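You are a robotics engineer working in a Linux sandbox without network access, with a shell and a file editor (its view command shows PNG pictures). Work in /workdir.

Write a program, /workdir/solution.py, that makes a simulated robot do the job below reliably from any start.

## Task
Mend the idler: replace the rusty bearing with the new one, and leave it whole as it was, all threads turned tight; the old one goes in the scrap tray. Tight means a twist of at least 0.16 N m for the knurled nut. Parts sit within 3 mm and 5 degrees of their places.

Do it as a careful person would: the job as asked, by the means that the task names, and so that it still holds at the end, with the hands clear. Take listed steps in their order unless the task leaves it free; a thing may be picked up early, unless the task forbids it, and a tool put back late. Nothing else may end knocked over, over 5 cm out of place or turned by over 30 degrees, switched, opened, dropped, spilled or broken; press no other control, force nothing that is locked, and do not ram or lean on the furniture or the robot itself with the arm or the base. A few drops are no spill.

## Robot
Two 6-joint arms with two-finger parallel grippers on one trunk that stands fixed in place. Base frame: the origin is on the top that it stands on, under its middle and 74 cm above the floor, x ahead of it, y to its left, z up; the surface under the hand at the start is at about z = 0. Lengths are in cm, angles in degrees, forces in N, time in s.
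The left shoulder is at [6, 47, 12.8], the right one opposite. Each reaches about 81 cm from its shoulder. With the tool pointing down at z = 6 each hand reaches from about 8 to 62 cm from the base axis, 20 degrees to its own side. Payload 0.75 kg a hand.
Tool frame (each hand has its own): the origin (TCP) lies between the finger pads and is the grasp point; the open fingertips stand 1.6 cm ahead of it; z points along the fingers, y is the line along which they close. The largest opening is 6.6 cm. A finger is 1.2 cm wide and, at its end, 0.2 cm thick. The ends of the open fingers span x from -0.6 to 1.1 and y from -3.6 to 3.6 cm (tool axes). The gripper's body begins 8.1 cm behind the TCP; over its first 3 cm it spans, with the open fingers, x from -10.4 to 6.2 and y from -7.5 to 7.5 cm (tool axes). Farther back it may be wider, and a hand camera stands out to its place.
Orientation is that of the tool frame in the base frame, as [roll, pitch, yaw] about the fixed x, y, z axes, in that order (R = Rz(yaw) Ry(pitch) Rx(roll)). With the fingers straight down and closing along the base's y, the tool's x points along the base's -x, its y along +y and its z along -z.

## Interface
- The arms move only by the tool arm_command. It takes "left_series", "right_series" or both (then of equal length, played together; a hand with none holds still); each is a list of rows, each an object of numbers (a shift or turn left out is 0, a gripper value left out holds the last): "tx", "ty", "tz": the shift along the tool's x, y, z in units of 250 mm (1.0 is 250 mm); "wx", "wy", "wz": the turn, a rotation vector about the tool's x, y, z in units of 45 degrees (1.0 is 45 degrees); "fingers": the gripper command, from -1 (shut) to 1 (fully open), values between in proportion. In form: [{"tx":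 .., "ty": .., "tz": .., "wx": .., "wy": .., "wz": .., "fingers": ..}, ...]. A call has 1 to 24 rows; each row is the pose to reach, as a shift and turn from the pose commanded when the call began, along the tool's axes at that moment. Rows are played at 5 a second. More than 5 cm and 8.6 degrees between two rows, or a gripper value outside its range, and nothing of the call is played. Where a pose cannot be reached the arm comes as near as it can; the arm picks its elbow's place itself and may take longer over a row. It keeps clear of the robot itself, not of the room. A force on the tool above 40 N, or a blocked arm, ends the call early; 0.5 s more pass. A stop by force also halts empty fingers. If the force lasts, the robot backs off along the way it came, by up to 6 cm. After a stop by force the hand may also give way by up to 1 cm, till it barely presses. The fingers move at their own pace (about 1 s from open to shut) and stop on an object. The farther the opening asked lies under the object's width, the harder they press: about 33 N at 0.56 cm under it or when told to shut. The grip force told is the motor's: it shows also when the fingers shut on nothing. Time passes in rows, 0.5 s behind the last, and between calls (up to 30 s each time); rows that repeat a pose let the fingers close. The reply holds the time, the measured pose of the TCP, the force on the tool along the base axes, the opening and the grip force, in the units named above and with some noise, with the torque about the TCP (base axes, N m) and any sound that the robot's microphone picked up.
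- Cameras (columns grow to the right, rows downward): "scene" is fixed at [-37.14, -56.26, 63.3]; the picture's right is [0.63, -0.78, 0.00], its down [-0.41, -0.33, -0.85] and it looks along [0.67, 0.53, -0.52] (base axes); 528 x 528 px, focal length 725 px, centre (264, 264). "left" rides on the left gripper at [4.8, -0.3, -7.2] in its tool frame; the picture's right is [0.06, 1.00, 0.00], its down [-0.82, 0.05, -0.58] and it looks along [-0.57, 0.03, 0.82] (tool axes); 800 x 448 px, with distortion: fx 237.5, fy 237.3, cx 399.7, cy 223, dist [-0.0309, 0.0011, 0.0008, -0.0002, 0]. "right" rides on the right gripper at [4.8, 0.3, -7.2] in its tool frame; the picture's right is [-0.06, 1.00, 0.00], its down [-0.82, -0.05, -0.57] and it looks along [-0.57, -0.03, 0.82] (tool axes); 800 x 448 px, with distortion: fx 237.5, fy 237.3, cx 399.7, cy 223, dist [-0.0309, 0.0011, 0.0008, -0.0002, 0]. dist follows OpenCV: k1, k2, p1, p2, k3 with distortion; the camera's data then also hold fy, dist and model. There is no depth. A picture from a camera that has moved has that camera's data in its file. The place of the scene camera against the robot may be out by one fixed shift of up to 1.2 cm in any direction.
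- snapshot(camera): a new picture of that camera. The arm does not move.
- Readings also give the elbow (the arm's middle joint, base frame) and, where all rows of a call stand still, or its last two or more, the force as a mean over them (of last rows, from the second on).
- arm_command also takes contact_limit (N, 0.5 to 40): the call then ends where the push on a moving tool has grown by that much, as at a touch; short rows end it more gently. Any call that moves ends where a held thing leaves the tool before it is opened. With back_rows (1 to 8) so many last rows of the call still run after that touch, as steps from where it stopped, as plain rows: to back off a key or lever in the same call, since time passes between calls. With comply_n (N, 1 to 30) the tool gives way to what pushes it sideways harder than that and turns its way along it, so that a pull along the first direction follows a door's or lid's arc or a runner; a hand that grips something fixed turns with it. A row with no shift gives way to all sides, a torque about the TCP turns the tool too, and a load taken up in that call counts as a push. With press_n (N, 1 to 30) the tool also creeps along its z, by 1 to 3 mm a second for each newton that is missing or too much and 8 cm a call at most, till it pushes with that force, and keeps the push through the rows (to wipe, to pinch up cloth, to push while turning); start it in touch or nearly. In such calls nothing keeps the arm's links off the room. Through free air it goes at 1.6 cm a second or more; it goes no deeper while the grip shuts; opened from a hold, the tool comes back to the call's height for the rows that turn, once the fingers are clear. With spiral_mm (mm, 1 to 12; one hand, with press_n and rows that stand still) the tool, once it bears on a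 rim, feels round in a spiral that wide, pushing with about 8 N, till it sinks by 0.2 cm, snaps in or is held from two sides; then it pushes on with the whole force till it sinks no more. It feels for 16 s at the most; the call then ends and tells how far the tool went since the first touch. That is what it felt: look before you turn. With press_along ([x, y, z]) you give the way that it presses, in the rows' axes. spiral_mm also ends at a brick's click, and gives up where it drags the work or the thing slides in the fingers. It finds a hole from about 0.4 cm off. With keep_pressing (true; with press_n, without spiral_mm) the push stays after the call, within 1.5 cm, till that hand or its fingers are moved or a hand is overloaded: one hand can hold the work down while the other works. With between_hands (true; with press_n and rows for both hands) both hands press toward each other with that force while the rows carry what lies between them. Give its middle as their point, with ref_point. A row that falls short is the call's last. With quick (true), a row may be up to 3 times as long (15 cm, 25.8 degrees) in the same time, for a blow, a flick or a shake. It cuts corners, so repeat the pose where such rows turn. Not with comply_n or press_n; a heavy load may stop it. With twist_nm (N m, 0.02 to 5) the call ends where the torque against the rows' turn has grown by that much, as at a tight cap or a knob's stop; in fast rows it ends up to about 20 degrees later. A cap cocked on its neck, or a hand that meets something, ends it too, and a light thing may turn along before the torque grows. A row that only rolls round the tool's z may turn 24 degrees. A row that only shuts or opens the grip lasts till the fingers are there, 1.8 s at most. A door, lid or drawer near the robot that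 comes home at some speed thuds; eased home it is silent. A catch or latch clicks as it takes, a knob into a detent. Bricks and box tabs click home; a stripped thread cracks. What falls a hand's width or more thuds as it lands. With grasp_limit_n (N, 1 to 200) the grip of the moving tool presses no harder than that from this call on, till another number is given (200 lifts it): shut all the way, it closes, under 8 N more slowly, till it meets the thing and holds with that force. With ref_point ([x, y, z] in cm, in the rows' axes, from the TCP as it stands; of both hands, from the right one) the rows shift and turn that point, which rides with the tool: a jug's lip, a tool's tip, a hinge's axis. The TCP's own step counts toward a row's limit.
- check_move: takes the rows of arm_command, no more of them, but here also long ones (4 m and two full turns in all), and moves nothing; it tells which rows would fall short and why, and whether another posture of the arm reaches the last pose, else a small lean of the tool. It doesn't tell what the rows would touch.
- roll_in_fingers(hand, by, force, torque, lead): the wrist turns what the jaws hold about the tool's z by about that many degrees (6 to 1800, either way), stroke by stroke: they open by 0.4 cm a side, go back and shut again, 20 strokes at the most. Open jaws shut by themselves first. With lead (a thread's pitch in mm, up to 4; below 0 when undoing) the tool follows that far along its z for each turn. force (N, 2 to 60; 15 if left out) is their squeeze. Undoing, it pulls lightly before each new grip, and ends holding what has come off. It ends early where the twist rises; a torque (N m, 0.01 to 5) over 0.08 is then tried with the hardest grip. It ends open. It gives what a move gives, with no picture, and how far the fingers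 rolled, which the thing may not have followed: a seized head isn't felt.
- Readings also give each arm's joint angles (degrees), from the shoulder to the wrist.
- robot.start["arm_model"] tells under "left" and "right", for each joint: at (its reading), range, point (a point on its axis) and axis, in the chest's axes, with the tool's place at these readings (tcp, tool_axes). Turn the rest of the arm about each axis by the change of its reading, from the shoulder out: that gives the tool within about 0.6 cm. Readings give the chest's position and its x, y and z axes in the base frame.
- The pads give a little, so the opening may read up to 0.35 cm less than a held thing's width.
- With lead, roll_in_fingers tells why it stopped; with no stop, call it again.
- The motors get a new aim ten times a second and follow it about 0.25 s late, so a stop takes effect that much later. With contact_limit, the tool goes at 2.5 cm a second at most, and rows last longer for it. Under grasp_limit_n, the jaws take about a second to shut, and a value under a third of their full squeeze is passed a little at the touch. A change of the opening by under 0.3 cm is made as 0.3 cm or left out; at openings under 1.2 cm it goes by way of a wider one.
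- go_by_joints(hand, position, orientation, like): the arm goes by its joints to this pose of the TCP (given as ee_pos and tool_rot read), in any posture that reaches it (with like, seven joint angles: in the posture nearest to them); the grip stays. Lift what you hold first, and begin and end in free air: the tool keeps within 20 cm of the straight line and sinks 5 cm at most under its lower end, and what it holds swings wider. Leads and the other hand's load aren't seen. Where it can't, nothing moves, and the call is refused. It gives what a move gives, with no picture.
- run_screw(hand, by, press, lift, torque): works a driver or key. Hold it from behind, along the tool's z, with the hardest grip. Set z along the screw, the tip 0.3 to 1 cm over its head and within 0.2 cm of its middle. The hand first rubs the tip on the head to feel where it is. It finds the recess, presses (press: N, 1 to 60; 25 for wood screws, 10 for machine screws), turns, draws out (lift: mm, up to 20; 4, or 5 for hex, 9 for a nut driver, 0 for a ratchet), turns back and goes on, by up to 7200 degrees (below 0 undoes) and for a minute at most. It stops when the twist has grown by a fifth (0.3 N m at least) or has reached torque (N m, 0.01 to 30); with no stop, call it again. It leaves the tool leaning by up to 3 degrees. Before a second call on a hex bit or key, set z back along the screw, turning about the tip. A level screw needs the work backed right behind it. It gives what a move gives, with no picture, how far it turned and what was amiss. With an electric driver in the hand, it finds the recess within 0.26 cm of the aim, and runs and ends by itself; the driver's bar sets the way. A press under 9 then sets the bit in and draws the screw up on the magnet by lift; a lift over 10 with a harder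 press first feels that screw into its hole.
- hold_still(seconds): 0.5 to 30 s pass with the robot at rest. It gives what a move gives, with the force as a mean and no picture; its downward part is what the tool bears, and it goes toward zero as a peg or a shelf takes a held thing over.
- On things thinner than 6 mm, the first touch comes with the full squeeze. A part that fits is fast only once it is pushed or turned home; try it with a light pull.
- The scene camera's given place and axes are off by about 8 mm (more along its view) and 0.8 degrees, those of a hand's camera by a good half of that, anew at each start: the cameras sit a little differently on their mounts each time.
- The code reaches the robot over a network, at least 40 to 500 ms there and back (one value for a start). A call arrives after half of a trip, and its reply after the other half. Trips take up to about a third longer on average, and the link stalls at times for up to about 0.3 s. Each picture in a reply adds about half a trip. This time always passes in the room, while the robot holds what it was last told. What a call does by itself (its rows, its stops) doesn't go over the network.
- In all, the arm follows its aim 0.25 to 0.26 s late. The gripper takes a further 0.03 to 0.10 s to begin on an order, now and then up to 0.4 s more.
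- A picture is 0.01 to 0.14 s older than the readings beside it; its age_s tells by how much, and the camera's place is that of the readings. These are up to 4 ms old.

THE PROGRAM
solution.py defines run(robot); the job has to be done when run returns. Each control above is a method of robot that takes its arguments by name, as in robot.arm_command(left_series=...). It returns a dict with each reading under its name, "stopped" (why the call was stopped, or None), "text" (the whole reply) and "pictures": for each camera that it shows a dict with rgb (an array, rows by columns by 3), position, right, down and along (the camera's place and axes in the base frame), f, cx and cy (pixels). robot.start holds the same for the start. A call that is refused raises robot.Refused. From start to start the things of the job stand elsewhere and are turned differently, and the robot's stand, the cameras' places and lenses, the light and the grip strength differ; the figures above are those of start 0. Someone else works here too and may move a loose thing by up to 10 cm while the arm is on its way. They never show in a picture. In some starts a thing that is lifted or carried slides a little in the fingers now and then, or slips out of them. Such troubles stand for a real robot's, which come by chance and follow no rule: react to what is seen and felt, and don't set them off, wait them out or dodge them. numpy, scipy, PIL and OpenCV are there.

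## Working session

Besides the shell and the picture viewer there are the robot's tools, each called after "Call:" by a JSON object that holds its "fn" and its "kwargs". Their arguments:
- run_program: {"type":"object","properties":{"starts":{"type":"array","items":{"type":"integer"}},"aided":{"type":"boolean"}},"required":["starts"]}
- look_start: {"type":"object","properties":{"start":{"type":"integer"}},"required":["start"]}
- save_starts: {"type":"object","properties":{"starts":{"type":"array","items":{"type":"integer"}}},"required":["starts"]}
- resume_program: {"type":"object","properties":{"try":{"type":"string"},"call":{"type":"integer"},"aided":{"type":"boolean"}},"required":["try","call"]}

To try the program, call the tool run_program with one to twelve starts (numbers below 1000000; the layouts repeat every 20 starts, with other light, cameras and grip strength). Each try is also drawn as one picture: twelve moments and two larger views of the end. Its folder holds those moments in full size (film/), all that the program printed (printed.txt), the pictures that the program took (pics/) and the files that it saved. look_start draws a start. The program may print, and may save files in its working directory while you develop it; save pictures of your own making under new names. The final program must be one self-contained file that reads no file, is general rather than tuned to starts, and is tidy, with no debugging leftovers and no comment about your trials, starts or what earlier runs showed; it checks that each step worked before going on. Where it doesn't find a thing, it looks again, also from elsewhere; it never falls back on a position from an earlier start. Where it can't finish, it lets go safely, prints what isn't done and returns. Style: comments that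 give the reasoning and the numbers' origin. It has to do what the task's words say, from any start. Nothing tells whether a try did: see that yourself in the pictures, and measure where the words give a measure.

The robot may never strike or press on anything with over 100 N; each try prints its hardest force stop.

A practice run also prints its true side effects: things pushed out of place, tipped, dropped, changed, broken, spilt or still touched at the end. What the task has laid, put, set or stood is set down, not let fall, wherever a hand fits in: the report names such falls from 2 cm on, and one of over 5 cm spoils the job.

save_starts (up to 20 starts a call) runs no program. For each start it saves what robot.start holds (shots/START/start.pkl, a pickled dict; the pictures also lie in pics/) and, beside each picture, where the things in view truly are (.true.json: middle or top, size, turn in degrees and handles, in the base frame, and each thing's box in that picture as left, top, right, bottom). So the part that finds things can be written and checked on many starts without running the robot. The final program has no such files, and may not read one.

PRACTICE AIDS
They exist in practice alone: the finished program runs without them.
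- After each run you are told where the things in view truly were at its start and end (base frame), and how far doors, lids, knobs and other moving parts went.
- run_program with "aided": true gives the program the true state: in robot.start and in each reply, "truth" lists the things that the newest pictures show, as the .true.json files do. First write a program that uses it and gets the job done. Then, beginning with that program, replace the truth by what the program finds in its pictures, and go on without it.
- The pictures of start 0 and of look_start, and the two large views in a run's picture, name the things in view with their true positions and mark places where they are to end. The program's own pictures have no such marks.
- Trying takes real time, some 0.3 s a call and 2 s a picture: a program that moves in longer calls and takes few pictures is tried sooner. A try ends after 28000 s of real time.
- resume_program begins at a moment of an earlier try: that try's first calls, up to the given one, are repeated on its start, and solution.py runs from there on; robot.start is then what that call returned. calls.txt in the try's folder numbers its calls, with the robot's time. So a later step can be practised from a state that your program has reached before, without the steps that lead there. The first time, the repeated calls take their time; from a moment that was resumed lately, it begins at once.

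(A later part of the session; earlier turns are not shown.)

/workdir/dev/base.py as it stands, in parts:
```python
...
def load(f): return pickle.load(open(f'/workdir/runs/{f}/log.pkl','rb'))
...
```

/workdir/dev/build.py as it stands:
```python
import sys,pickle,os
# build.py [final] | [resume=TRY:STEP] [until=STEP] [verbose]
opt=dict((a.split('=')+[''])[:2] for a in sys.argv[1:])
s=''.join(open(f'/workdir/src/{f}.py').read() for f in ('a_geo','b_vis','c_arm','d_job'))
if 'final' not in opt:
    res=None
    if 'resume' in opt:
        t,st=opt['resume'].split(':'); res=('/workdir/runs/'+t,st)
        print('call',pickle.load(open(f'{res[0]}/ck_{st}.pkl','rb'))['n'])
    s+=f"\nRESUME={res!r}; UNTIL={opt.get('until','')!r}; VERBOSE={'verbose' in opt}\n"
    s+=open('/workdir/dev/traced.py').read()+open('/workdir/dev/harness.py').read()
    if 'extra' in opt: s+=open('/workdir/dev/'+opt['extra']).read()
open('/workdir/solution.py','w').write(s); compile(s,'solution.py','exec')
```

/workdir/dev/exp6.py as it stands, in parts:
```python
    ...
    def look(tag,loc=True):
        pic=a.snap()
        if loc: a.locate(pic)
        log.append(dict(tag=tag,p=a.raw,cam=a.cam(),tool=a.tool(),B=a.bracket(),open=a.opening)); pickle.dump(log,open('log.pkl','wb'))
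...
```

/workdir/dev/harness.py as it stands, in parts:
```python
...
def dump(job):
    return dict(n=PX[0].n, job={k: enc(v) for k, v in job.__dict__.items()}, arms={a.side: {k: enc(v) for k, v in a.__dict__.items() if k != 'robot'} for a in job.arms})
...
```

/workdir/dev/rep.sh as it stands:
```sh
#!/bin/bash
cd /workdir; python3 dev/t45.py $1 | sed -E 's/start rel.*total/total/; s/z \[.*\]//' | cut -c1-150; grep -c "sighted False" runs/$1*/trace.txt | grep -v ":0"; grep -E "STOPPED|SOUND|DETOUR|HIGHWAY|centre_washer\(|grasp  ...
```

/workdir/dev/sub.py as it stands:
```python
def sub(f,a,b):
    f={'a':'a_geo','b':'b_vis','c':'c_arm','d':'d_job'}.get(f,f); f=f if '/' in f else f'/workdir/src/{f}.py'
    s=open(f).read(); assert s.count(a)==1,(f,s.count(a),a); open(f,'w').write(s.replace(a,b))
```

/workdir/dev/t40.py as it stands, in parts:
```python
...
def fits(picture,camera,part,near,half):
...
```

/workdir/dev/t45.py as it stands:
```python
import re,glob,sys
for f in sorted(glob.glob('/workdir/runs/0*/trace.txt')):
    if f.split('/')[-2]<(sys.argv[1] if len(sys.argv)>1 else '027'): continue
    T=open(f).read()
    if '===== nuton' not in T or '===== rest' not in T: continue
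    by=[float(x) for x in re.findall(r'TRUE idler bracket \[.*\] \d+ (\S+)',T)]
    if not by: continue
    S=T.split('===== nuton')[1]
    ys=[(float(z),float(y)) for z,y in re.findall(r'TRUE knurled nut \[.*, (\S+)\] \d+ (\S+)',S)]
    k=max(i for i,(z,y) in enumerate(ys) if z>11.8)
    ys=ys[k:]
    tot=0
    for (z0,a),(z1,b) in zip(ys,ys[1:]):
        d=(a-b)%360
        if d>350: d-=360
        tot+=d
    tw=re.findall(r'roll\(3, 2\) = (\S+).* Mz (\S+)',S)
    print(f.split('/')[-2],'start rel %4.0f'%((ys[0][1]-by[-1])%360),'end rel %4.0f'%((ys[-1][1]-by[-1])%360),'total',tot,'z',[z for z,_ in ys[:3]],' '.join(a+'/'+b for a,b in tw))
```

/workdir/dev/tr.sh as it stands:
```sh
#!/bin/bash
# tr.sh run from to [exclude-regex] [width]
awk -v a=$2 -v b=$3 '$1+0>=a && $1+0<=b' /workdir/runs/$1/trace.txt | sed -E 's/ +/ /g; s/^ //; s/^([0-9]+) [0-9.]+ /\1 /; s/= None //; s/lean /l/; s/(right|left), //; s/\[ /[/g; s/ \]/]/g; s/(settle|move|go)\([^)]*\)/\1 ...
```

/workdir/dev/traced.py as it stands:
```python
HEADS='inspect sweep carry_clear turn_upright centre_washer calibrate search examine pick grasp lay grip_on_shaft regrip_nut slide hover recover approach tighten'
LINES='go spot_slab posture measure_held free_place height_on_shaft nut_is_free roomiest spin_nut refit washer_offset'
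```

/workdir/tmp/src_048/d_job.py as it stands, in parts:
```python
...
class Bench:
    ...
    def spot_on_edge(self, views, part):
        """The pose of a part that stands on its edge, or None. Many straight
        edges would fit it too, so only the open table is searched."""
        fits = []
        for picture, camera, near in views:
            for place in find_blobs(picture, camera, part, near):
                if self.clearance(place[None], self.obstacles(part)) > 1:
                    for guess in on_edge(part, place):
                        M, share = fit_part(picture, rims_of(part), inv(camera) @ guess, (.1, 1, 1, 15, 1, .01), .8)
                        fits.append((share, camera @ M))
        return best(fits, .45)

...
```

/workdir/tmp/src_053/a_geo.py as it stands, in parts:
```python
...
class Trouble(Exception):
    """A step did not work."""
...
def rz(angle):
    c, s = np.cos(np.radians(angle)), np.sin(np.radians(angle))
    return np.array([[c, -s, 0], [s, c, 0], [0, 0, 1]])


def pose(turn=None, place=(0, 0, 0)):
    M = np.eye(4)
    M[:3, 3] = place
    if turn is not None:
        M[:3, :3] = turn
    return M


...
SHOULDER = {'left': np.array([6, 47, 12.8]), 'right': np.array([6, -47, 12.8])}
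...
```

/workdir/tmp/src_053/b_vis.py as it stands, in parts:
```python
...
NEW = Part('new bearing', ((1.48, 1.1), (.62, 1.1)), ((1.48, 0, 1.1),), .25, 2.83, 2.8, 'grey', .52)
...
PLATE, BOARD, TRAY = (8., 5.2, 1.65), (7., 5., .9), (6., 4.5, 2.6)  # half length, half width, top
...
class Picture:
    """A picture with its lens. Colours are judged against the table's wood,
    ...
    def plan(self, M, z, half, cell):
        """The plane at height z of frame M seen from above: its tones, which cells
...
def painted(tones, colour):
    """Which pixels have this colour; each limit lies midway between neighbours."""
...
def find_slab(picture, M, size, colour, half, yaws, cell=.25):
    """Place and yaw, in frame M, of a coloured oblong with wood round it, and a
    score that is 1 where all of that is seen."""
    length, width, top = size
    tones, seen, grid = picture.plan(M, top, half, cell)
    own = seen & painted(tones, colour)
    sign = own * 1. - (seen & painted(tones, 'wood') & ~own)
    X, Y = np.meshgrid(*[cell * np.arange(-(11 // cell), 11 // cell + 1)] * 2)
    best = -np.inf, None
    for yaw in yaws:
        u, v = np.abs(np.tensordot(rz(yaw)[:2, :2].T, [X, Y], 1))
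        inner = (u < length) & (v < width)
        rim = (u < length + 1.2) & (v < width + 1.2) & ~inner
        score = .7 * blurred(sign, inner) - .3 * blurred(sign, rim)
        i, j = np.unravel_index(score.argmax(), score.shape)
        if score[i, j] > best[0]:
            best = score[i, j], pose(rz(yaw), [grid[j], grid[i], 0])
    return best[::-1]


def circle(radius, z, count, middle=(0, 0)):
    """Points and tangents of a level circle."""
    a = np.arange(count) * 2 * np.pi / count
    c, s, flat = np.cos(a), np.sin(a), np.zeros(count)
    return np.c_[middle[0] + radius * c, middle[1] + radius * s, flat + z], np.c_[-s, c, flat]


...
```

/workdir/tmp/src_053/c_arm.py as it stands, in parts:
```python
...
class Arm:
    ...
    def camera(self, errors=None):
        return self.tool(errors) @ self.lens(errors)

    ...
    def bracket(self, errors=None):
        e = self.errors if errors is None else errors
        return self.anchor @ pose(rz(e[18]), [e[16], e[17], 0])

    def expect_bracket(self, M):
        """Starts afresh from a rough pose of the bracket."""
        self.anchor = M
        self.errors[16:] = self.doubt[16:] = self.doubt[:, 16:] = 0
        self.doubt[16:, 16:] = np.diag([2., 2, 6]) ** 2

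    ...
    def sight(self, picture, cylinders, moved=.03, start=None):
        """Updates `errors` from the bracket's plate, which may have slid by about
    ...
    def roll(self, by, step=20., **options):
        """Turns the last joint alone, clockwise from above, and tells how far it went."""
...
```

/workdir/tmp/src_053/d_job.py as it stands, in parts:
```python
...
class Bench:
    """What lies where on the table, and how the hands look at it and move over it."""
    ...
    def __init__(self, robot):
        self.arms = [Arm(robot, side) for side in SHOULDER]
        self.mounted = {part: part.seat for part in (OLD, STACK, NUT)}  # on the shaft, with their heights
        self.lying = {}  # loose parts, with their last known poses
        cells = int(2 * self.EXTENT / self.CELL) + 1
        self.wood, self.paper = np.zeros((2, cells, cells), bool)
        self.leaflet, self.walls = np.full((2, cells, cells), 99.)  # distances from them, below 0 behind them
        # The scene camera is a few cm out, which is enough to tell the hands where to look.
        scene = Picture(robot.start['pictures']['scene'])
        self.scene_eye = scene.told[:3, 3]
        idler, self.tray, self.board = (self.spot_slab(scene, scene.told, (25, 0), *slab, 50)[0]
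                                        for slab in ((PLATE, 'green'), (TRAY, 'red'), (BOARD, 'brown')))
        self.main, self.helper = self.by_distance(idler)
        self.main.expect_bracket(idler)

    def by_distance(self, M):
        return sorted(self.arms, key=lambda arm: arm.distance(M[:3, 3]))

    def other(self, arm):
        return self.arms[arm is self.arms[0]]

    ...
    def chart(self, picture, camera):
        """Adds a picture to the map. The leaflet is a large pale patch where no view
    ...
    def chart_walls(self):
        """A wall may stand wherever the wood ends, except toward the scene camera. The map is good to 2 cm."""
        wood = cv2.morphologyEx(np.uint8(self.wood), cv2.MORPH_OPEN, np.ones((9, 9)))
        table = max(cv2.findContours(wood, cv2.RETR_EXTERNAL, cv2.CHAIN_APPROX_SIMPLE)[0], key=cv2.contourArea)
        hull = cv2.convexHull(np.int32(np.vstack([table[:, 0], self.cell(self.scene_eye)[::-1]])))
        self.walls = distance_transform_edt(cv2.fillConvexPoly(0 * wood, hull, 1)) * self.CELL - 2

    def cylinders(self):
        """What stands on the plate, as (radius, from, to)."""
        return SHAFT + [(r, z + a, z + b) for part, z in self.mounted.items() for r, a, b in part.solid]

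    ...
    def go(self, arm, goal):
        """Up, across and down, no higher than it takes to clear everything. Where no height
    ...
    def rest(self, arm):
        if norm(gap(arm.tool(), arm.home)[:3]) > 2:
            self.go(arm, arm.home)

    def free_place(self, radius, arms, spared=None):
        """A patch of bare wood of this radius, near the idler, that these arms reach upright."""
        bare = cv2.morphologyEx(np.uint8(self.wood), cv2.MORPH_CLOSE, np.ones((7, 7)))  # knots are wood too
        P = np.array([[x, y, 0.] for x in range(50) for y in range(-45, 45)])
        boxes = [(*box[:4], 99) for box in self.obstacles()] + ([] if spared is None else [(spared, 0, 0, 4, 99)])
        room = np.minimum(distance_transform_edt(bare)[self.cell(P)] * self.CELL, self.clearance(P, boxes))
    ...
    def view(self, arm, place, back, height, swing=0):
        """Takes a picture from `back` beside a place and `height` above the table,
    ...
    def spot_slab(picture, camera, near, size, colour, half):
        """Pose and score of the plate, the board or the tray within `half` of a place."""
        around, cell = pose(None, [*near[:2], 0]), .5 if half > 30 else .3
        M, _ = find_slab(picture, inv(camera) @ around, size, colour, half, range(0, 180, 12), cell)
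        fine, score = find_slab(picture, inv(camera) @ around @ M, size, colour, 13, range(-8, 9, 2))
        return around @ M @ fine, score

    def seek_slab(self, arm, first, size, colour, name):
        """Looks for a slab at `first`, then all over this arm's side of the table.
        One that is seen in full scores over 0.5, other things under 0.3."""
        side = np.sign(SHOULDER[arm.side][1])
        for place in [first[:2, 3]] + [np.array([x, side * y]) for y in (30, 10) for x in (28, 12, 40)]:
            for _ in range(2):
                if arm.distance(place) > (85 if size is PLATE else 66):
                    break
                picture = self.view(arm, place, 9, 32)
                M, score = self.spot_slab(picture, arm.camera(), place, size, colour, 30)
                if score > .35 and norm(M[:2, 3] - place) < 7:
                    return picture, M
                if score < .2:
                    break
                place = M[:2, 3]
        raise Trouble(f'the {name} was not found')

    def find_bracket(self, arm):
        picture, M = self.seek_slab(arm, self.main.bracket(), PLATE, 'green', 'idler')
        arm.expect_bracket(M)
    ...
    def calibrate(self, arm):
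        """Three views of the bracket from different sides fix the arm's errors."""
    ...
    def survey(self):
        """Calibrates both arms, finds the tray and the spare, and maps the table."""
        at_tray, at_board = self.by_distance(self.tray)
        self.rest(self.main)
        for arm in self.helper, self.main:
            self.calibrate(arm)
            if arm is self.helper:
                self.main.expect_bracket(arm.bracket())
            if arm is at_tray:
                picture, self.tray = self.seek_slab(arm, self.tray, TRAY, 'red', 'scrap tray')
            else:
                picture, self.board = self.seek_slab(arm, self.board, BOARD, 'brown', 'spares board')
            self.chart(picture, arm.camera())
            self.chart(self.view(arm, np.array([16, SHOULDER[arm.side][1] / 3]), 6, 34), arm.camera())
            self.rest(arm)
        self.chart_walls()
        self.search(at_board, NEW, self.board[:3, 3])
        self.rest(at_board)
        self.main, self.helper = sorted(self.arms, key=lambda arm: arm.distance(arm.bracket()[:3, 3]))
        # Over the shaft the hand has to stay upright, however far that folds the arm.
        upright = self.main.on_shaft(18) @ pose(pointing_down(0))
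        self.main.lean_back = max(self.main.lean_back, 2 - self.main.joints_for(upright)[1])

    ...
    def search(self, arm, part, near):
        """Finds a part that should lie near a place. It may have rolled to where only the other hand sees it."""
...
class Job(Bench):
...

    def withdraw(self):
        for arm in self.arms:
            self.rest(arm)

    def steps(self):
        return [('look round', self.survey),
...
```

View /workdir/tmp/a.png

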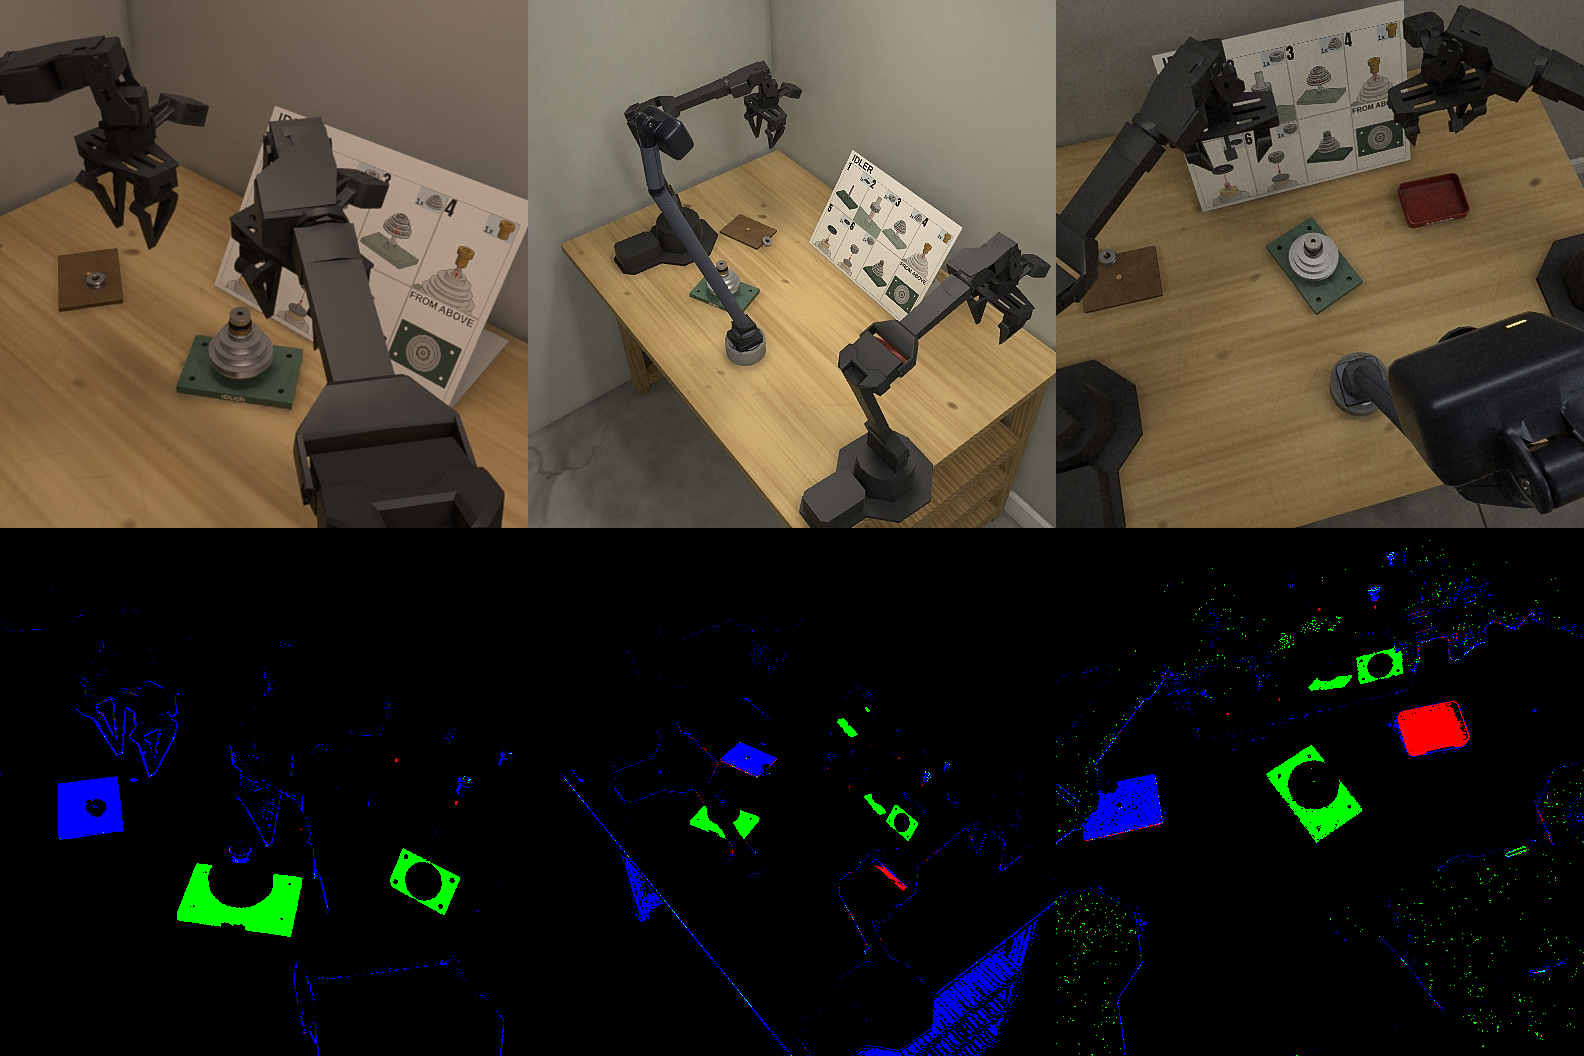

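```bash
cd /workdir && cat > dev/t60.py <<'E'
import sys,re,os; sys.path.insert(0,'/workdir/dev')
from base import *
exec(open('/workdir/src/c_arm.py').read()); exec(open('/workdir/src/d_job.py').read())
from multiprocessing import Pool
TR={}
for L in range(20):
    TR[L]={}
    for f in glob.glob(f'/workdir/shots/{L}/pics/*.true.json'):
        j=json.load(open(f))
        for t in (j if isinstance(j,list) else j.get('things',[])):
            if 'centre' in t: TR[L][t['name']]=t['centre']
D={}
for d in sorted(glob.glob('/workdir/runs/*_start*'))+glob.glob('/workdir/shots/*'):
    n=int(re.search(r'(\d+)$',d).group(1))
    if all(glob.glob(f'{d}/pics/000_{c}.png') for c in ('scene','left','right')): D.setdefault(n,d)
def one(n):
    out=[]
    for name,slab in (('idler bracket',(PLATE,'green')),('scrap tray',(TRAY,'red')),('spares board',(BOARD,'brown'))):
        row=[]
        for c in ('scene','left','right'):
            f=f'{D[n]}/pics/000_{c}'; d=json.load(open(f+'.json')); d['rgb']=cv2.imread(f+'.png')[...,::-1].copy(); p=Picture(d)
            M,s=Bench.spot_slab(p,p.told,(25,0),*slab,50)
            t=TR[n%20].get(name,[np.nan]*3)
            row.append((s,norm(M[:2,3]-t[:2])))
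        out.append(row)
    return n,np.array(out)
if __name__=='__main__':
    cv2.setNumThreads(1)
    R=dict(Pool(os.cpu_count()).map(one,sorted(D)))
    pickle.dump(R,open('/workdir/tmp/t60.pkl','wb'))
    print(len(R))
    for k,name in enumerate(('idler','tray','board')):
        print(name,'scene wrong',[(n,round(r[k,0,0],2)) for n,r in R.items() if not r[k,0,1]<8])
        print(name,'best wrong',[(n,r[k].round(2).tolist()) for n,r in R.items() if not r[k,r[k,:,0].argmax(),1]<8])
        print(name,'min best score',np.sort([r[k,:,0].max() for r in R.values()])[:8], 'max wrong score',np.sort([s for r in R.values() for s,e in r[k] if e>12])[-8:])
E
nproc; time python3 dev/t60.py 2>&1 | cut -c1-900
```

```text
2
125
idler scene wrong [(104, np.float64(0.26))]
idler best wrong []
idler min best score [0.37 0.38 0.42 0.43 0.44 0.45 0.46 0.47] max wrong score [0.38 0.38 0.38 0.4  0.42 0.43 0.43 0.44]
tray scene wrong [(127, np.float64(0.18)), (207, np.float64(0.18)), (245, np.float64(0.17))]
tray best wrong [(125, [[0.55, 1.24], [0.72, 10.01], [0.55, 1.09]])]
tray min best score [0.49 0.65 0.65 0.66 0.7  0.7  0.72 0.74] max wrong score [0.15 0.15 0.15 0.15 0.15 0.17 0.18 0.18]
board scene wrong [(1, np.float64(0.21)), (17, np.float64(0.26)), (129, np.float64(0.56)), (178, np.float64(0.29))]
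board best wrong []
board min best score [0.31 0.5  0.5  0.7  0.71 0.72 0.72 0.72] max wrong score [0.3  0.3  0.3  0.3  0.3  0.3  0.31 0.31]
real	0m49.417s
user	1m32.629s
sys	0m1.284s
```

```bash
cd /workdir && sed -i 's/row.append((s,norm(M\[:2,3\]-t\[:2\])))/row.append((s,norm(M[:2,3]-t[:2]),*M[:2,3]))/; s/for s,e in r\[k\]/for s,e,_,_ in r[k]/' dev/t60.py && python3 dev/t60.py >/dev/null 2>&1; python3 - <<'E'
import pickle,numpy as np
np.set_printoptions(precision=2,suppress=True,linewidth=200)
R=pickle.load(open('/workdir/tmp/t60.pkl','rb'))
for k,name in enumerate(('idler','tray','board')):
    m1=[];m2=[]
    for n,r in R.items():
        r=r[k]; ok=r[:,1]<11
        tot=np.array([sum(b[0] for b in r if np.linalg.norm(a[2:]-b[2:])<10) for a in r])
        m1.append((round(float(r[ok,0].max()-max([0,*r[~ok,0]])),2),n)); m2.append((round(float(tot[ok].max()-max([0,*tot[~ok]])),2),n))
    print(name,sorted(m1)[:6],'\n   ',sorted(m2)[:6])
for n,r in R.items():
    for c,x in zip('slr',r[0]):
        if x[1]>11 and x[0]>.36: print(n,c,x, r[0,:,0])
E
```

```text
idler [(0.16, 104), (0.16, 117), (0.17, 167), (0.21, 137), (0.21, 177), (0.22, 107)] 
    [(-0.01, 167), (0.04, 107), (0.11, 147), (0.12, 195), (0.16, 117), (0.19, 155)]
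tray [(0.34, 174), (0.48, 127), (0.49, 114), (0.51, 100), (0.56, 207), (0.59, 147)] 
    [(0.34, 174), (0.48, 127), (0.49, 114), (0.56, 207), (0.59, 154), (0.59, 194)]
board [(0.17, 182), (0.5, 115), (0.5, 146), (0.5, 150), (0.5, 155), (0.51, 147)] 
    [(0.47, 182), (0.72, 180), (0.77, 142), (0.83, 0), (0.84, 160), (0.86, 2)]
3 l [ 0.38 52.31 74.51 12.49] [0.64 0.38 0.24]
117 l [ 0.44 59.64 73.21 27.46] [0.6  0.44 0.26]
132 l [ 0.38 45.21 65.27 31.07] [0.62 0.38 0.51]
137 l [ 0.4  62.55 73.56 34.55] [0.61 0.4  0.24]
143 l [ 0.43 52.87 75.26  7.51] [0.65 0.43 0.5 ]
146 l [ 0.38 44.2  64.2  18.48] [0.65 0.38 0.34]
163 l [ 0.42 53.14 75.54  7.18] [0.67 0.42 0.29]
177 l [ 0.43 60.83 74.23 28.16] [0.64 0.43 0.28]
203 l [ 0.37 53.02 75.01 14.49] [0.64 0.37 0.48]
```

```bash
cd /workdir && grep -n "PLATE\b\|TRAY\b\|BOARD\b\|find_slab\|spot_slab\|seek_slab" src/*.py dev/*.py | grep -v "^dev/t[0-9]\|^dev/exp" | cut -c1-190
```

```text
src/b_vis.py:23:PLATE, BOARD, TRAY = (8., 5.2, 1.65), (7., 5., .9), (6., 4.5, 2.6)  # half length, half width, top
src/b_vis.py:124:def find_slab(picture, M, size, colour, half, yaws, cell=.25):
src/b_vis.py:231:            out, half = PLATE[k % 2], PLATE[1 - k % 2]
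src/b_vis.py:234:            z = PLATE_FOOT if eye @ normal > out else PLATE[2]
src/b_vis.py:246:            P, tangents = circle(.44, PLATE[2], 8, hole)
src/d_job.py:19:        idler, self.tray, self.board = (self.spot_slab(scene, scene.told, (25, 0), *slab, 50)[0]
src/d_job.py:20:                                        for slab in ((PLATE, 'green'), (TRAY, 'red'), (BOARD, 'brown')))
src/d_job.py:67:        boxes += [(bracket, *PLATE[:2], 0, PLATE[2])] + [(bracket, 0, 0, r, top) for r, _, top in self.cylinders()]
src/d_job.py:68:        boxes += [(self.board, *BOARD[:2], 0, BOARD[2]), (self.board, 0, 0, *PEG)]
src/d_job.py:69:        boxes += [(self.tray @ pose(rz(90 * k)) @ pose(None, [TRAY[k % 2] - .2, 0, 0]), .2, TRAY[1 - k % 2], 0, TRAY[2])
src/d_job.py:181:        slab, _ = find_slab(picture, M, PLATE, 'green', 14, range(-16, 17, 2))
src/d_job.py:185:    def spot_slab(picture, camera, near, size, colour, half):
src/d_job.py:188:        M, _ = find_slab(picture, inv(camera) @ around, size, colour, half, range(0, 180, 12), cell)
src/d_job.py:189:        fine, score = find_slab(picture, inv(camera) @ around @ M, size, colour, 13, range(-8, 9, 2))
src/d_job.py:192:    def seek_slab(self, arm, first, size, colour, name):
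src/d_job.py:198:                if arm.distance(place) > (85 if size is PLATE else 66):
src/d_job.py:201:                M, score = self.spot_slab(picture, arm.camera(), place, size, colour, 30)
src/d_job.py:210:        picture, M = self.seek_slab(arm, self.main.bracket(), PLATE, 'green', 'idler')
src/d_job.py:247:                picture, self.tray = self.seek_slab(arm, self.tray, TRAY, 'red', 'scrap tray')
src/d_job.py:249:                picture, self.board = self.seek_slab(arm, self.board, BOARD, 'brown', 'spares board')
src/d_job.py:875:            return TRAY[:2] - np.abs((inv(self.tray) @ self.lying[OLD])[:2, 3])
src/d_job.py:881:        _, self.tray = self.seek_slab(arm, self.tray, TRAY, 'red', 'scrap tray')
dev/harness.py:43:        if name in ('refit', 'spot', 'spot_slab'): args = ''
dev/traced.py:2:LINES='go spot_slab posture measure_held free_place height_on_shaft nut_is_free roomiest spin_nut refit washer_offset'
```

```bash
cd /workdir && python3 - <<'E'
exec(open('/workdir/dev/sub.py').read())
sub('b',"""PLATE, BOARD, TRAY = (8., 5.2, 1.65), (7., 5., .9), (6., 4.5, 2.6)  # half length, half width, top
""","""Slab = namedtuple('Slab', 'name half top colour')  # an oblong, by half its length and width
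PLATE = Slab('idler', (8., 5.2), 1.65, 'green')
BOARD = Slab('spares board', (7., 5.), .9, 'brown')
TRAY = Slab('scrap tray', (6., 4.5), 2.6, 'red')
""")
sub('b',"def find_slab(picture, M, size, colour, half, yaws, cell=.25):","def find_slab(picture, M, slab, half, yaws, cell=.25):")
sub('b',"""    length, width, top = size
    tones, seen, grid = picture.plan(M, top, half, cell)
    own = seen & painted(tones, colour)""","""    length, width = slab.half
    tones, seen, grid = picture.plan(M, slab.top, half, cell)
    own = seen & painted(tones, slab.colour)""")
sub('b',"out, half = PLATE[k % 2], PLATE[1 - k % 2]","out, half = np.roll(PLATE.half, k)")
sub('b',"else PLATE[2]","else PLATE.top")
sub('b',"circle(.44, PLATE[2], 8, hole)","circle(.44, PLATE.top, 8, hole)")
sub('d',"""        # The scene camera is a few cm out, which is enough to tell the hands where to look.
        scene = Picture(robot.start['pictures']['scene'])
        self.scene_eye = scene.told[:3, 3]
        idler, self.tray, self.board = (self.spot_slab(scene, scene.told, (25, 0), *slab, 50)[0]
                                        for slab in ((PLATE, 'green'), (TRAY, 'red'), (BOARD, 'brown')))
""","""        # The first pictures are a few cm out, which is enough to tell the hands where to look.
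        # An arm may hide a thing from any one camera.
        self.scene_eye = robot.start['pictures']['scene']['position']
        pictures = [Picture(data) for data in robot.start['pictures'].values()]
        idler, self.tray, self.board = (best([self.spot_slab(p, p.told, slab, (10, 0), 50) for p in pictures], -1)
                                        for slab in (PLATE, TRAY, BOARD))
""")
sub('d',"(bracket, *PLATE[:2], 0, PLATE[2])","(bracket, *PLATE.half, 0, PLATE.top)")
sub('d',"(self.board, *BOARD[:2], 0, BOARD[2])","(self.board, *BOARD.half, 0, BOARD.top)")
sub('d',"""        boxes += [(self.tray @ pose(rz(90 * k)) @ pose(None, [TRAY[k % 2] - .2, 0, 0]), .2, TRAY[1 - k % 2], 0, TRAY[2])
                  for k in range(4)]
""","""        for k in range(4):  # the tray's walls
            out, half = np.roll(TRAY.half, k)
            boxes.append((self.tray @ pose(rz(90 * k)) @ pose(None, [out - .2, 0, 0]), .2, half, 0, TRAY.top))
""")
sub('d',"""        slab, _ = find_slab(picture, M, PLATE, 'green', 14, range(-16, 17, 2))
        return arm.sight(picture, self.cylinders(), moved, M @ slab)""","""        _, shift = find_slab(picture, M, PLATE, 14, range(-16, 17, 2))
        return arm.sight(picture, self.cylinders(), moved, M @ shift)""")
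sub('d','''    def spot_slab(picture, camera, near, size, colour, half):
        """Pose and score of''','''    def spot_slab(picture, camera, slab, near, half):
        """Score and pose of''')
sub('d',"""        M, _ = find_slab(picture, inv(camera) @ around, size, colour, half, range(0, 180, 12), cell)
        fine, score = find_slab(picture, inv(camera) @ around @ M, size, colour, 13, range(-8, 9, 2))
        return around @ M @ fine, score
""","""        _, M = find_slab(picture, inv(camera) @ around, slab, half, range(0, 180, 12), cell)
        score, fine = find_slab(picture, inv(camera) @ around @ M, slab, 13, range(-8, 9, 2))
        return score, around @ M @ fine
""")
sub('b','''    """Place and yaw, in frame M, of a coloured oblong with wood round it, and a
    score that is 1 where all of that is seen."""''','''    """Looks in frame M for a coloured oblong with wood round it. Gives a
    score that is 1 where all of that is seen, and its pose."""''')
sub('b',"""    best = -np.inf, None
    for yaw in yaws:""","""    fits = []
    for yaw in yaws:""")
sub('b',"""        if score[i, j] > best[0]:
            best = score[i, j], pose(rz(yaw), [grid[j], grid[i], 0])
    return best[::-1]
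""","""        fits.append((score[i, j], pose(rz(yaw), [grid[j], grid[i], 0])))
    return max(fits, key=lambda fit: fit[0])
""")
sub('d',"    def seek_slab(self, arm, first, size, colour, name):","    def seek_slab(self, arm, slab, first):")
sub('d',"(85 if size is PLATE else 66)","(85 if slab is PLATE else 66)")
sub('d',"M, score = self.spot_slab(picture, arm.camera(), place, size, colour, 30)","score, M = self.spot_slab(picture, arm.camera(), slab, place, 30)")
sub('d',"""        raise Trouble(f'the {name} was not found')

    def find_bracket(self, arm):
        picture, M = self.seek_slab(arm, self.main.bracket(), PLATE, 'green', 'idler')""","""        raise Trouble(f'the {slab.name} was not found')

    def locate_slab(self, slab, first):
        \"\"\"The same with the nearer hand, and failing that with the other.\"\"\"
        for arm in self.by_distance(first):
            self.rest(self.other(arm))
            with suppress(Trouble):
                picture, M = self.seek_slab(arm, slab, first)
                self.chart(picture, arm.camera())
                return M
        raise Trouble(f'the {slab.name} was not found')

    def find_bracket(self, arm):
        picture, M = self.seek_slab(arm, PLATE, self.main.bracket())""")
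sub('d',"""        at_tray, at_board = self.by_distance(self.tray)
        self.rest(self.main)
        for arm in self.helper, self.main:
            self.calibrate(arm)
            if arm is self.helper:
                self.main.expect_bracket(arm.bracket())
            if arm is at_tray:
                picture, self.tray = self.seek_slab(arm, self.tray, TRAY, 'red', 'scrap tray')
            else:
                picture, self.board = self.seek_slab(arm, self.board, BOARD, 'brown', 'spares board')
            self.chart(picture, arm.camera())
            self.chart(self.view(arm, np.array([16, SHOULDER[arm.side][1] / 3]), 6, 34), arm.camera())
            self.rest(arm)
        self.chart_walls()
        self.search(at_board, NEW, self.board[:3, 3])
        self.rest(at_board)
""","""        for arm in self.helper, self.main:
            self.rest(self.other(arm))
            self.calibrate(arm)
            if arm is self.helper:
                self.main.expect_bracket(arm.bracket())
            self.chart(self.view(arm, np.array([16, SHOULDER[arm.side][1] / 3]), 6, 34), arm.camera())
        self.tray = self.locate_slab(TRAY, self.tray)
        self.board = self.locate_slab(BOARD, self.board)
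        self.chart_walls()
        self.search(self.by_distance(self.board)[0], NEW, self.board[:3, 3])
        self.withdraw()
""")
sub('d',"return TRAY[:2] - np.abs(","return TRAY.half - np.abs(")
sub('d',"self.seek_slab(arm, self.tray, TRAY, 'red', 'scrap tray')","self.seek_slab(arm, TRAY, self.tray)")
sub('d',"""    def withdraw(self):
        for arm in self.arms:
            self.rest(arm)

""","")
sub('d',"""            self.go(arm, arm.home)

""","""            self.go(arm, arm.home)

    def withdraw(self):
        for arm in self.arms:
            self.rest(arm)

""")
E
sed -i "s/(PLATE,'green')/PLATE/; s/(TRAY,'red')/TRAY/; s/(BOARD,'brown')/BOARD/; s/M,s=Bench.spot_slab(p,p.told,(25,0),\*slab,50)/s,M=Bench.spot_slab(p,p.told,slab,(10,0),50)/" dev/t60.py; python3 dev/t60.py | cut -c1-500; dev/rep.sh 053
```

```text
125
idler scene wrong []
idler best wrong []
idler min best score [0.37 0.38 0.42 0.43 0.44 0.45 0.46 0.47] max wrong score [0.26 0.26 0.26 0.27 0.28 0.28 0.29 0.3 ]
tray scene wrong [(127, np.float64(0.18)), (207, np.float64(0.18)), (245, np.float64(0.17))]
tray best wrong [(125, [[0.55, 1.24, 43.38, -26.72], [0.72, 10.01, 42.16, -17.09], [0.55, 1.09, 41.72, -26.12]])]
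tray min best score [0.49 0.65 0.65 0.66 0.7  0.7  0.72 0.74] max wrong score [0.15 0.15 0.15 0.15 0.15 0.17 0.18 0.18]
board scene wrong [(1, np.float64(0.21)), (17, np.float64(0.26)), (129, np.float64(0.56)), (178, np.float64(0.29)), (195, np.float64(0.42))]
board best wrong []
board min best score [0.31 0.5  0.5  0.7  0.71 0.72 0.72 0.72] max wrong score [0.3  0.3  0.3  0.3  0.3  0.31 0.31 0.42]
053_start198 total 2164.0  2.00/0.23 3.31/0.09 2.56/0.22 2.78/0.30 2.67/0.35
053_start199 total 2149.0  2.53/0.09 2.31/0.22 2.61/0.32
053_start200 total 2153.0  1.52/0.30
053_start201 total 2155.0  1.55/0.37
053_start202 total 2156.0  2.21/0.21 2.80/0.25 3.06/0.29 2.59/0.30 2.89/0.35
053_start203 total 2165.0  2.21/0.20 2.91/0.30 2.92/0.31 2.92/0.30 3.01/0.36 2.42/0.44
053_start204 total 2158.0  1.84/0.37 2.83/0.37 2.90/0.39
053_start206 total 2158.0  1.24/0.36
053_start208 total 2161.0  1.65/0.30 2.67/0.35
053_start214 total 2179.0  1.84/0.22 2.83/0.32 2.99/0.34 2.98/0.31 3.24/0.32 2.19/0.49
runs/053_start198/trace.txt:1
runs/053_start200/trace.txt:1
runs/053_start203/trace.txt:1
runs/053_start214/trace.txt:2
198: 469 791.0 height_on_shaft(nut, 0.05) = None tip [ 0.18 0.32 11.19] lean 0.7 q5 -166 open 4.49 Mz -0.01 
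200: 110 226.2 height_on_shaft(nut, 0.05) = None tip [ 0.11 0.15 11.15] lean 0.5 q5 166 open 4.49 Mz 0.02 
200: 126 253.9 STOPPED stopped in row 17 (right hand): the held thing left the tool F [-2.3, -3.3, -2.4]
200: 126 253.9 SOUND heard: thud
200: 134 265.9 height_on_shaft(nut, 0.20) = None tip [-0.23 -1.57 14.02] lean 0.1 q5 -1 open 4.69 Mz 0.02 
200: 158 316.4 STOPPED stopped in row 3 (right hand): the force on the tool passed its limit at 42 N  F [-1.6, -3.0, 0.7]
200: 161 320.3 STOPPED stopped in row 3 (right hand): the force on the tool passed its limit at 40 N  F [-1.6, -3.4, 1.1]
200: 164 323.4 STOPPED stopped in row 3 (right hand): the force on the tool passed its limit at 40 N  F [-2.1, -3.7, 0.4]
200: 167 327.3 STOPPED stopped in row 3 (right hand): the force on the tool passed its limit at 40 N  F [-1.9, -3.5, 0.1]
200: 173 339.6 measure_held(right) = False tip [-20.6 -12.19 4.25] lean 0.5 q5 -0 open 1.46 Mz 0.04 part [-21.57 -12.25 3.89]/89.9 held [-0.08 0.96 0.
203: 502 839.3 height_on_shaft(nut, 0.05) = None tip [-0.19 0.2 10.78] lean 1.1 q5 -20 open 4.51 Mz -0.02 
206: 364 618.8 > centre_washer(left, [18.01 21.74 -0.09]/0.0, [ 0.09 -0.52 -0.23])
214: 447 834.8 height_on_shaft(nut, 0.05) = None tip [-0.01 -0.23 11.3 ] lean 0.9 q5 -166 open 4.48 Mz 0.00 
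214: 476 897.3 height_on_shaft(nut, 0.05) = None tip [ 0.08 -0.46 10.87] lean 0.8 q5 -166 open 4.51 Mz -0.02 
```

```bash
cd /workdir && dev/tr.sh 053_start200 148 176 "sighted" 400 | sed -E 's/roomiest\(.*\) = \(/roomiest = (/' | cut -c1-170; dev/tr.sh 053_start214 488 520 "sighted|settle|height_on" 150
```

```text
148 go tip [-8.54 -4.86 10.03] l0.3 q5 -52 open 4.99 Mz -0.05 
150 go tip [-11.1 -4.93 9.81] l0.2 q5 51 open 4.99 Mz -0.01 
151 posture([3], nut, [12.61 -11.67 1.93]) = [13.7 -11.14 1.12]/89.9 
151 < inspect = [13.7 -11.14 1.12]/89.9 tip [-11.1 -4.93 9.81] l0.2 q5 51 open 4.99 Mz -0.01 
151 < sweep = [13.7 -11.14 1.12]/89.9 tip [-11.1 -4.93 9.81] l0.2 q5 51 open 4.99 Mz -0.01 
151 < search = [13.7 -11.14 1.12]/89.9 tip [-11.1 -4.93 9.81] l0.2 q5 51 open 4.99 Mz -0.01 
151 roomiest = (-244.45,0) tip [-11.1 -4.93 9.81] l0.2 q5 51 open 4.99 Mz -0.01 
153 go tip [-9.63 -3.73 5.65] l0.3 q5 143 open 2.99 Mz 0.04 
154 refit() = ([13.65 -11.21 1.16]/90.0,0.70) 
155 move tip [-9.84 -3.77 3.14] l0.1 q5 143 open 2.99 Mz -0.01 
155 settle tip [-9.84 -3.77 3.14] l0.1 q5 143 open 2.99 Mz -0.01 
156 refit() = ([13.65 -11.24 1.18]/89.9,0.71) 
157 move tip [-9.79 -3.8 1.59] l0.4 q5 143 open 2.86 Mz -0.06 
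158 STOPPED stopped in row 3 (right hand): the force on the tool passed its limit at 42 N (the readings are from after the stop); the commanded pose is now the measured o
161 STOPPED stopped in row 3 (right hand): the force on the tool passed its limit at 40 N (the readings are from after the stop); the commanded pose is now the measured o
161 settle tip [-9.82 -3.75 1.61] l0.6 q5 144 open 2.96 Mz 0.03 STOP stopped in row 3 (right hand): the force on the tool passed its limit at 40 N (the readings are from 
162 TRUE idler bracket [21.8, -7.6, 5.5] 0 -133.0
162 refit() = ([13.64 -11.17 1.19]/89.8,0.77) 
163 move tip [-9.78 -3.73 1.6] l0.7 q5 143 open 2.89 Mz -0.05 
164 STOPPED stopped in row 3 (right hand): the force on the tool passed its limit at 40 N (the readings are from after the stop); the commanded pose is now the measured o
167 STOPPED stopped in row 3 (right hand): the force on the tool passed its limit at 40 N (the readings are from after the stop); the commanded pose is now the measured o
167 settle tip [-9.82 -3.74 1.61] l0.6 q5 144 open 2.96 Mz 0.06 STOP stopped in row 3 (right hand): the force on the tool passed its limit at 40 N (the readings are from 
168 refit() = ([13.62 -11.16 1.25]/89.8,0.80) 
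169 grip(nut, [13.62 -11.16 1.25]/89.8, 200) = True tip [-9.78 -3.68 1.61] l0.8 q5 143 open 1.46 Mz -0.01 part [-9.75 -3.74 1.24]/51.1 
170 move tip [-9.77 -3.78 3.33] l0.5 q5 143 open 1.46 Mz -0.05 part [-8.87 -3.43 2.96]/90.0 
170 free_place(12, [1]) = [2. -20. 0.]/0.0 
170 roomiest = (-81.57,0.00) tip [-9.77 -3.78 3.33] l0.5 q5 143 open 1.46 Mz -0.05 part [-8.87 -3.43 2.96]/90.0 
172 go tip [-20.6 -12.19 4.25] l0.5 q5 -0 open 1.46 Mz 0.04 part [-21.57 -12.25 3.89]/89.9 
173 TRUE knurled nut [1.3, -19.9, 3.9] 91 98.0
173 measure_held(right) = False tip [-20.6 -12.19 4.25] l0.5 q5 -0 open 1.46 Mz 0.04 part [-21.57 -12.25 3.89]/89.9 held [-0.08 0.96 0.37]/89.7
174 move tip [-20.61 -12.2 2.56] l0.1 q5 1 open 1.46 Mz -0.02 part [-21.57 -12.26 2.19]/89.7 
488 TRUE idler bracket [12.6, 18.8, 5.5] 0 -93.0
488 TRUE new bearing [12.6, 18.8, 3.4] 0 0
488 TRUE step pulley [12.6, 18.8, 6.4] 0 0
488 TRUE end washer [12.6, 18.9, 9.9] 0 0
488 TRUE knurled nut [12.6, 18.8, 11.0] 0 83.0
491 grip(nut, [12.13 19.11 10.25]/0.0, 18) = True tip [-0. -0.37 10.91] l0.5 q5 -165 open 2.55 Mz 0.03 part [-0.01 -0. 10.25]/0.2 
491 < regrip_nut tip [-0. -0.37 10.91] l0.5 q5 -165 open 2.55 Mz 0.03 part [-0.01 -0. 10.25]/0.2 
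493 roll(332, 14, twist_nm=0.10) = 331.36 tip [0.19 -0.26 10.81] l0.3 q5 166 open 2.52 Mz 0.06 part [0.01 0.06 10.15]/0.1 
493 spin_nut(332, twist_nm=0.10) = True tip [0.19 -0.26 10.81] l0.3 q5 166 open 2.52 Mz 0.06 part [0.01 0.06 10.15]/0.1 
496 roll(-331.98) = -331.44 tip [-0.06 -0.28 10.5] l0.2 q5 -165 open 4.51 Mz -0.06 
497 TRUE knurled nut [12.6, 18.8, 10.9] 0 117.0
500 grip(nut, [12.17 19.15 10.15]/0.0, 18) = True tip [-0. -0.35 10.74] l0.4 q5 -165 open 2.59 Mz -0.01 part [-0.01 -0. 10.15]/0.1 
500 < regrip_nut tip [-0. -0.35 10.74] l0.4 q5 -165 open 2.59 Mz -0.01 part [-0.01 -0. 10.15]/0.1 
502 STOPPED stopped in row 18 (left hand): the torque grew by the amount asked; the commanded pose is now the measured one F [0.9, -1.4, -0.4]
502 roll(332, 14, twist_nm=0.10) = 220.69 tip [0.27 0.34 10.65] l0.5 q5 55 open 2.52 Mz -0.33 part [0.04 0.06 10.06]/0.7 STOP stopped in row 18 (left 
502 spin_nut(332, twist_nm=0.10) = False tip [0.27 0.34 10.65] l0.5 q5 55 open 2.52 Mz -0.33 part [0.04 0.06 10.06]/0.7 STOP stopped in row 18 (left h
504 roll(-73.83) = -73.07 tip [-0.29 0.36 10.64] l0.5 q5 -19 open 4.51 Mz -0.03 
505 TRUE knurled nut [12.6, 18.8, 10.9] 0 -95.0
509 grip(nut, [12.17 19.19 10.1]/0.0, 200) = True tip [0.01 -0.07 10.67] l0.4 q5 -19 open 2.48 Mz -0.03 part [-0.02 -0.02 10.1]/0.2 
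509 < regrip_nut tip [0.01 -0.07 10.67] l0.4 q5 -19 open 2.48 Mz -0.03 part [-0.02 -0.02 10.1]/0.2 
510 roll(3, 2) = 1.84 tip [0.01 -0.07 10.67] l0.4 q5 -17 open 2.48 Mz 0.22 part [-0.02 -0.02 10.1]/0.2 
511 roll(3, 2) = 2.83 tip [-0.01 -0.08 10.68] l0.4 q5 -15 open 2.48 Mz 0.32 part [-0.04 -0.03 10.11]/0.2 
512 roll(3, 2) = 2.99 tip [-0.02 -0.08 10.68] l0.4 q5 -12 open 2.48 Mz 0.34 part [-0.05 -0.03 10.11]/0.3 
513 roll(3, 2) = 2.98 tip [-0.02 -0.07 10.68] l0.5 q5 -9 open 2.48 Mz 0.31 part [-0.05 -0.02 10.11]/0.3 
514 roll(3, 2) = 3.24 tip [-0.02 -0.07 10.69] l0.6 q5 -5 open 2.48 Mz 0.32 part [-0.05 -0.02 10.12]/0.4 
515 roll(3, 2) = 2.19 tip [-0.02 -0.07 10.69] l0.6 q5 -3 open 2.48 Mz 0.49 part [-0.05 -0.01 10.11]/0.5 
515 < tighten = True tip [-0.02 -0.07 10.69] l0.6 q5 -3 open 2.48 Mz 0.49 part [-0.05 -0.01 10.11]/0.5 
518 move tip [-0.12 -0.09 12.95] l0.8 q5 -6 open 4.48 Mz -0.03 
519 TRUE knurled nut [12.6, 18.8, 10.9] 0 -106.0
519 ===== rest
520 go tip [22.36 18.83 27.87] l0.5 q5 -16 open 4.48 Mz 0.00 
```

```bash
cd /workdir && python3 dev/build.py && rm -rf tmp/src_054 && cp -r src tmp/src_054
```

```text
(no output)
```

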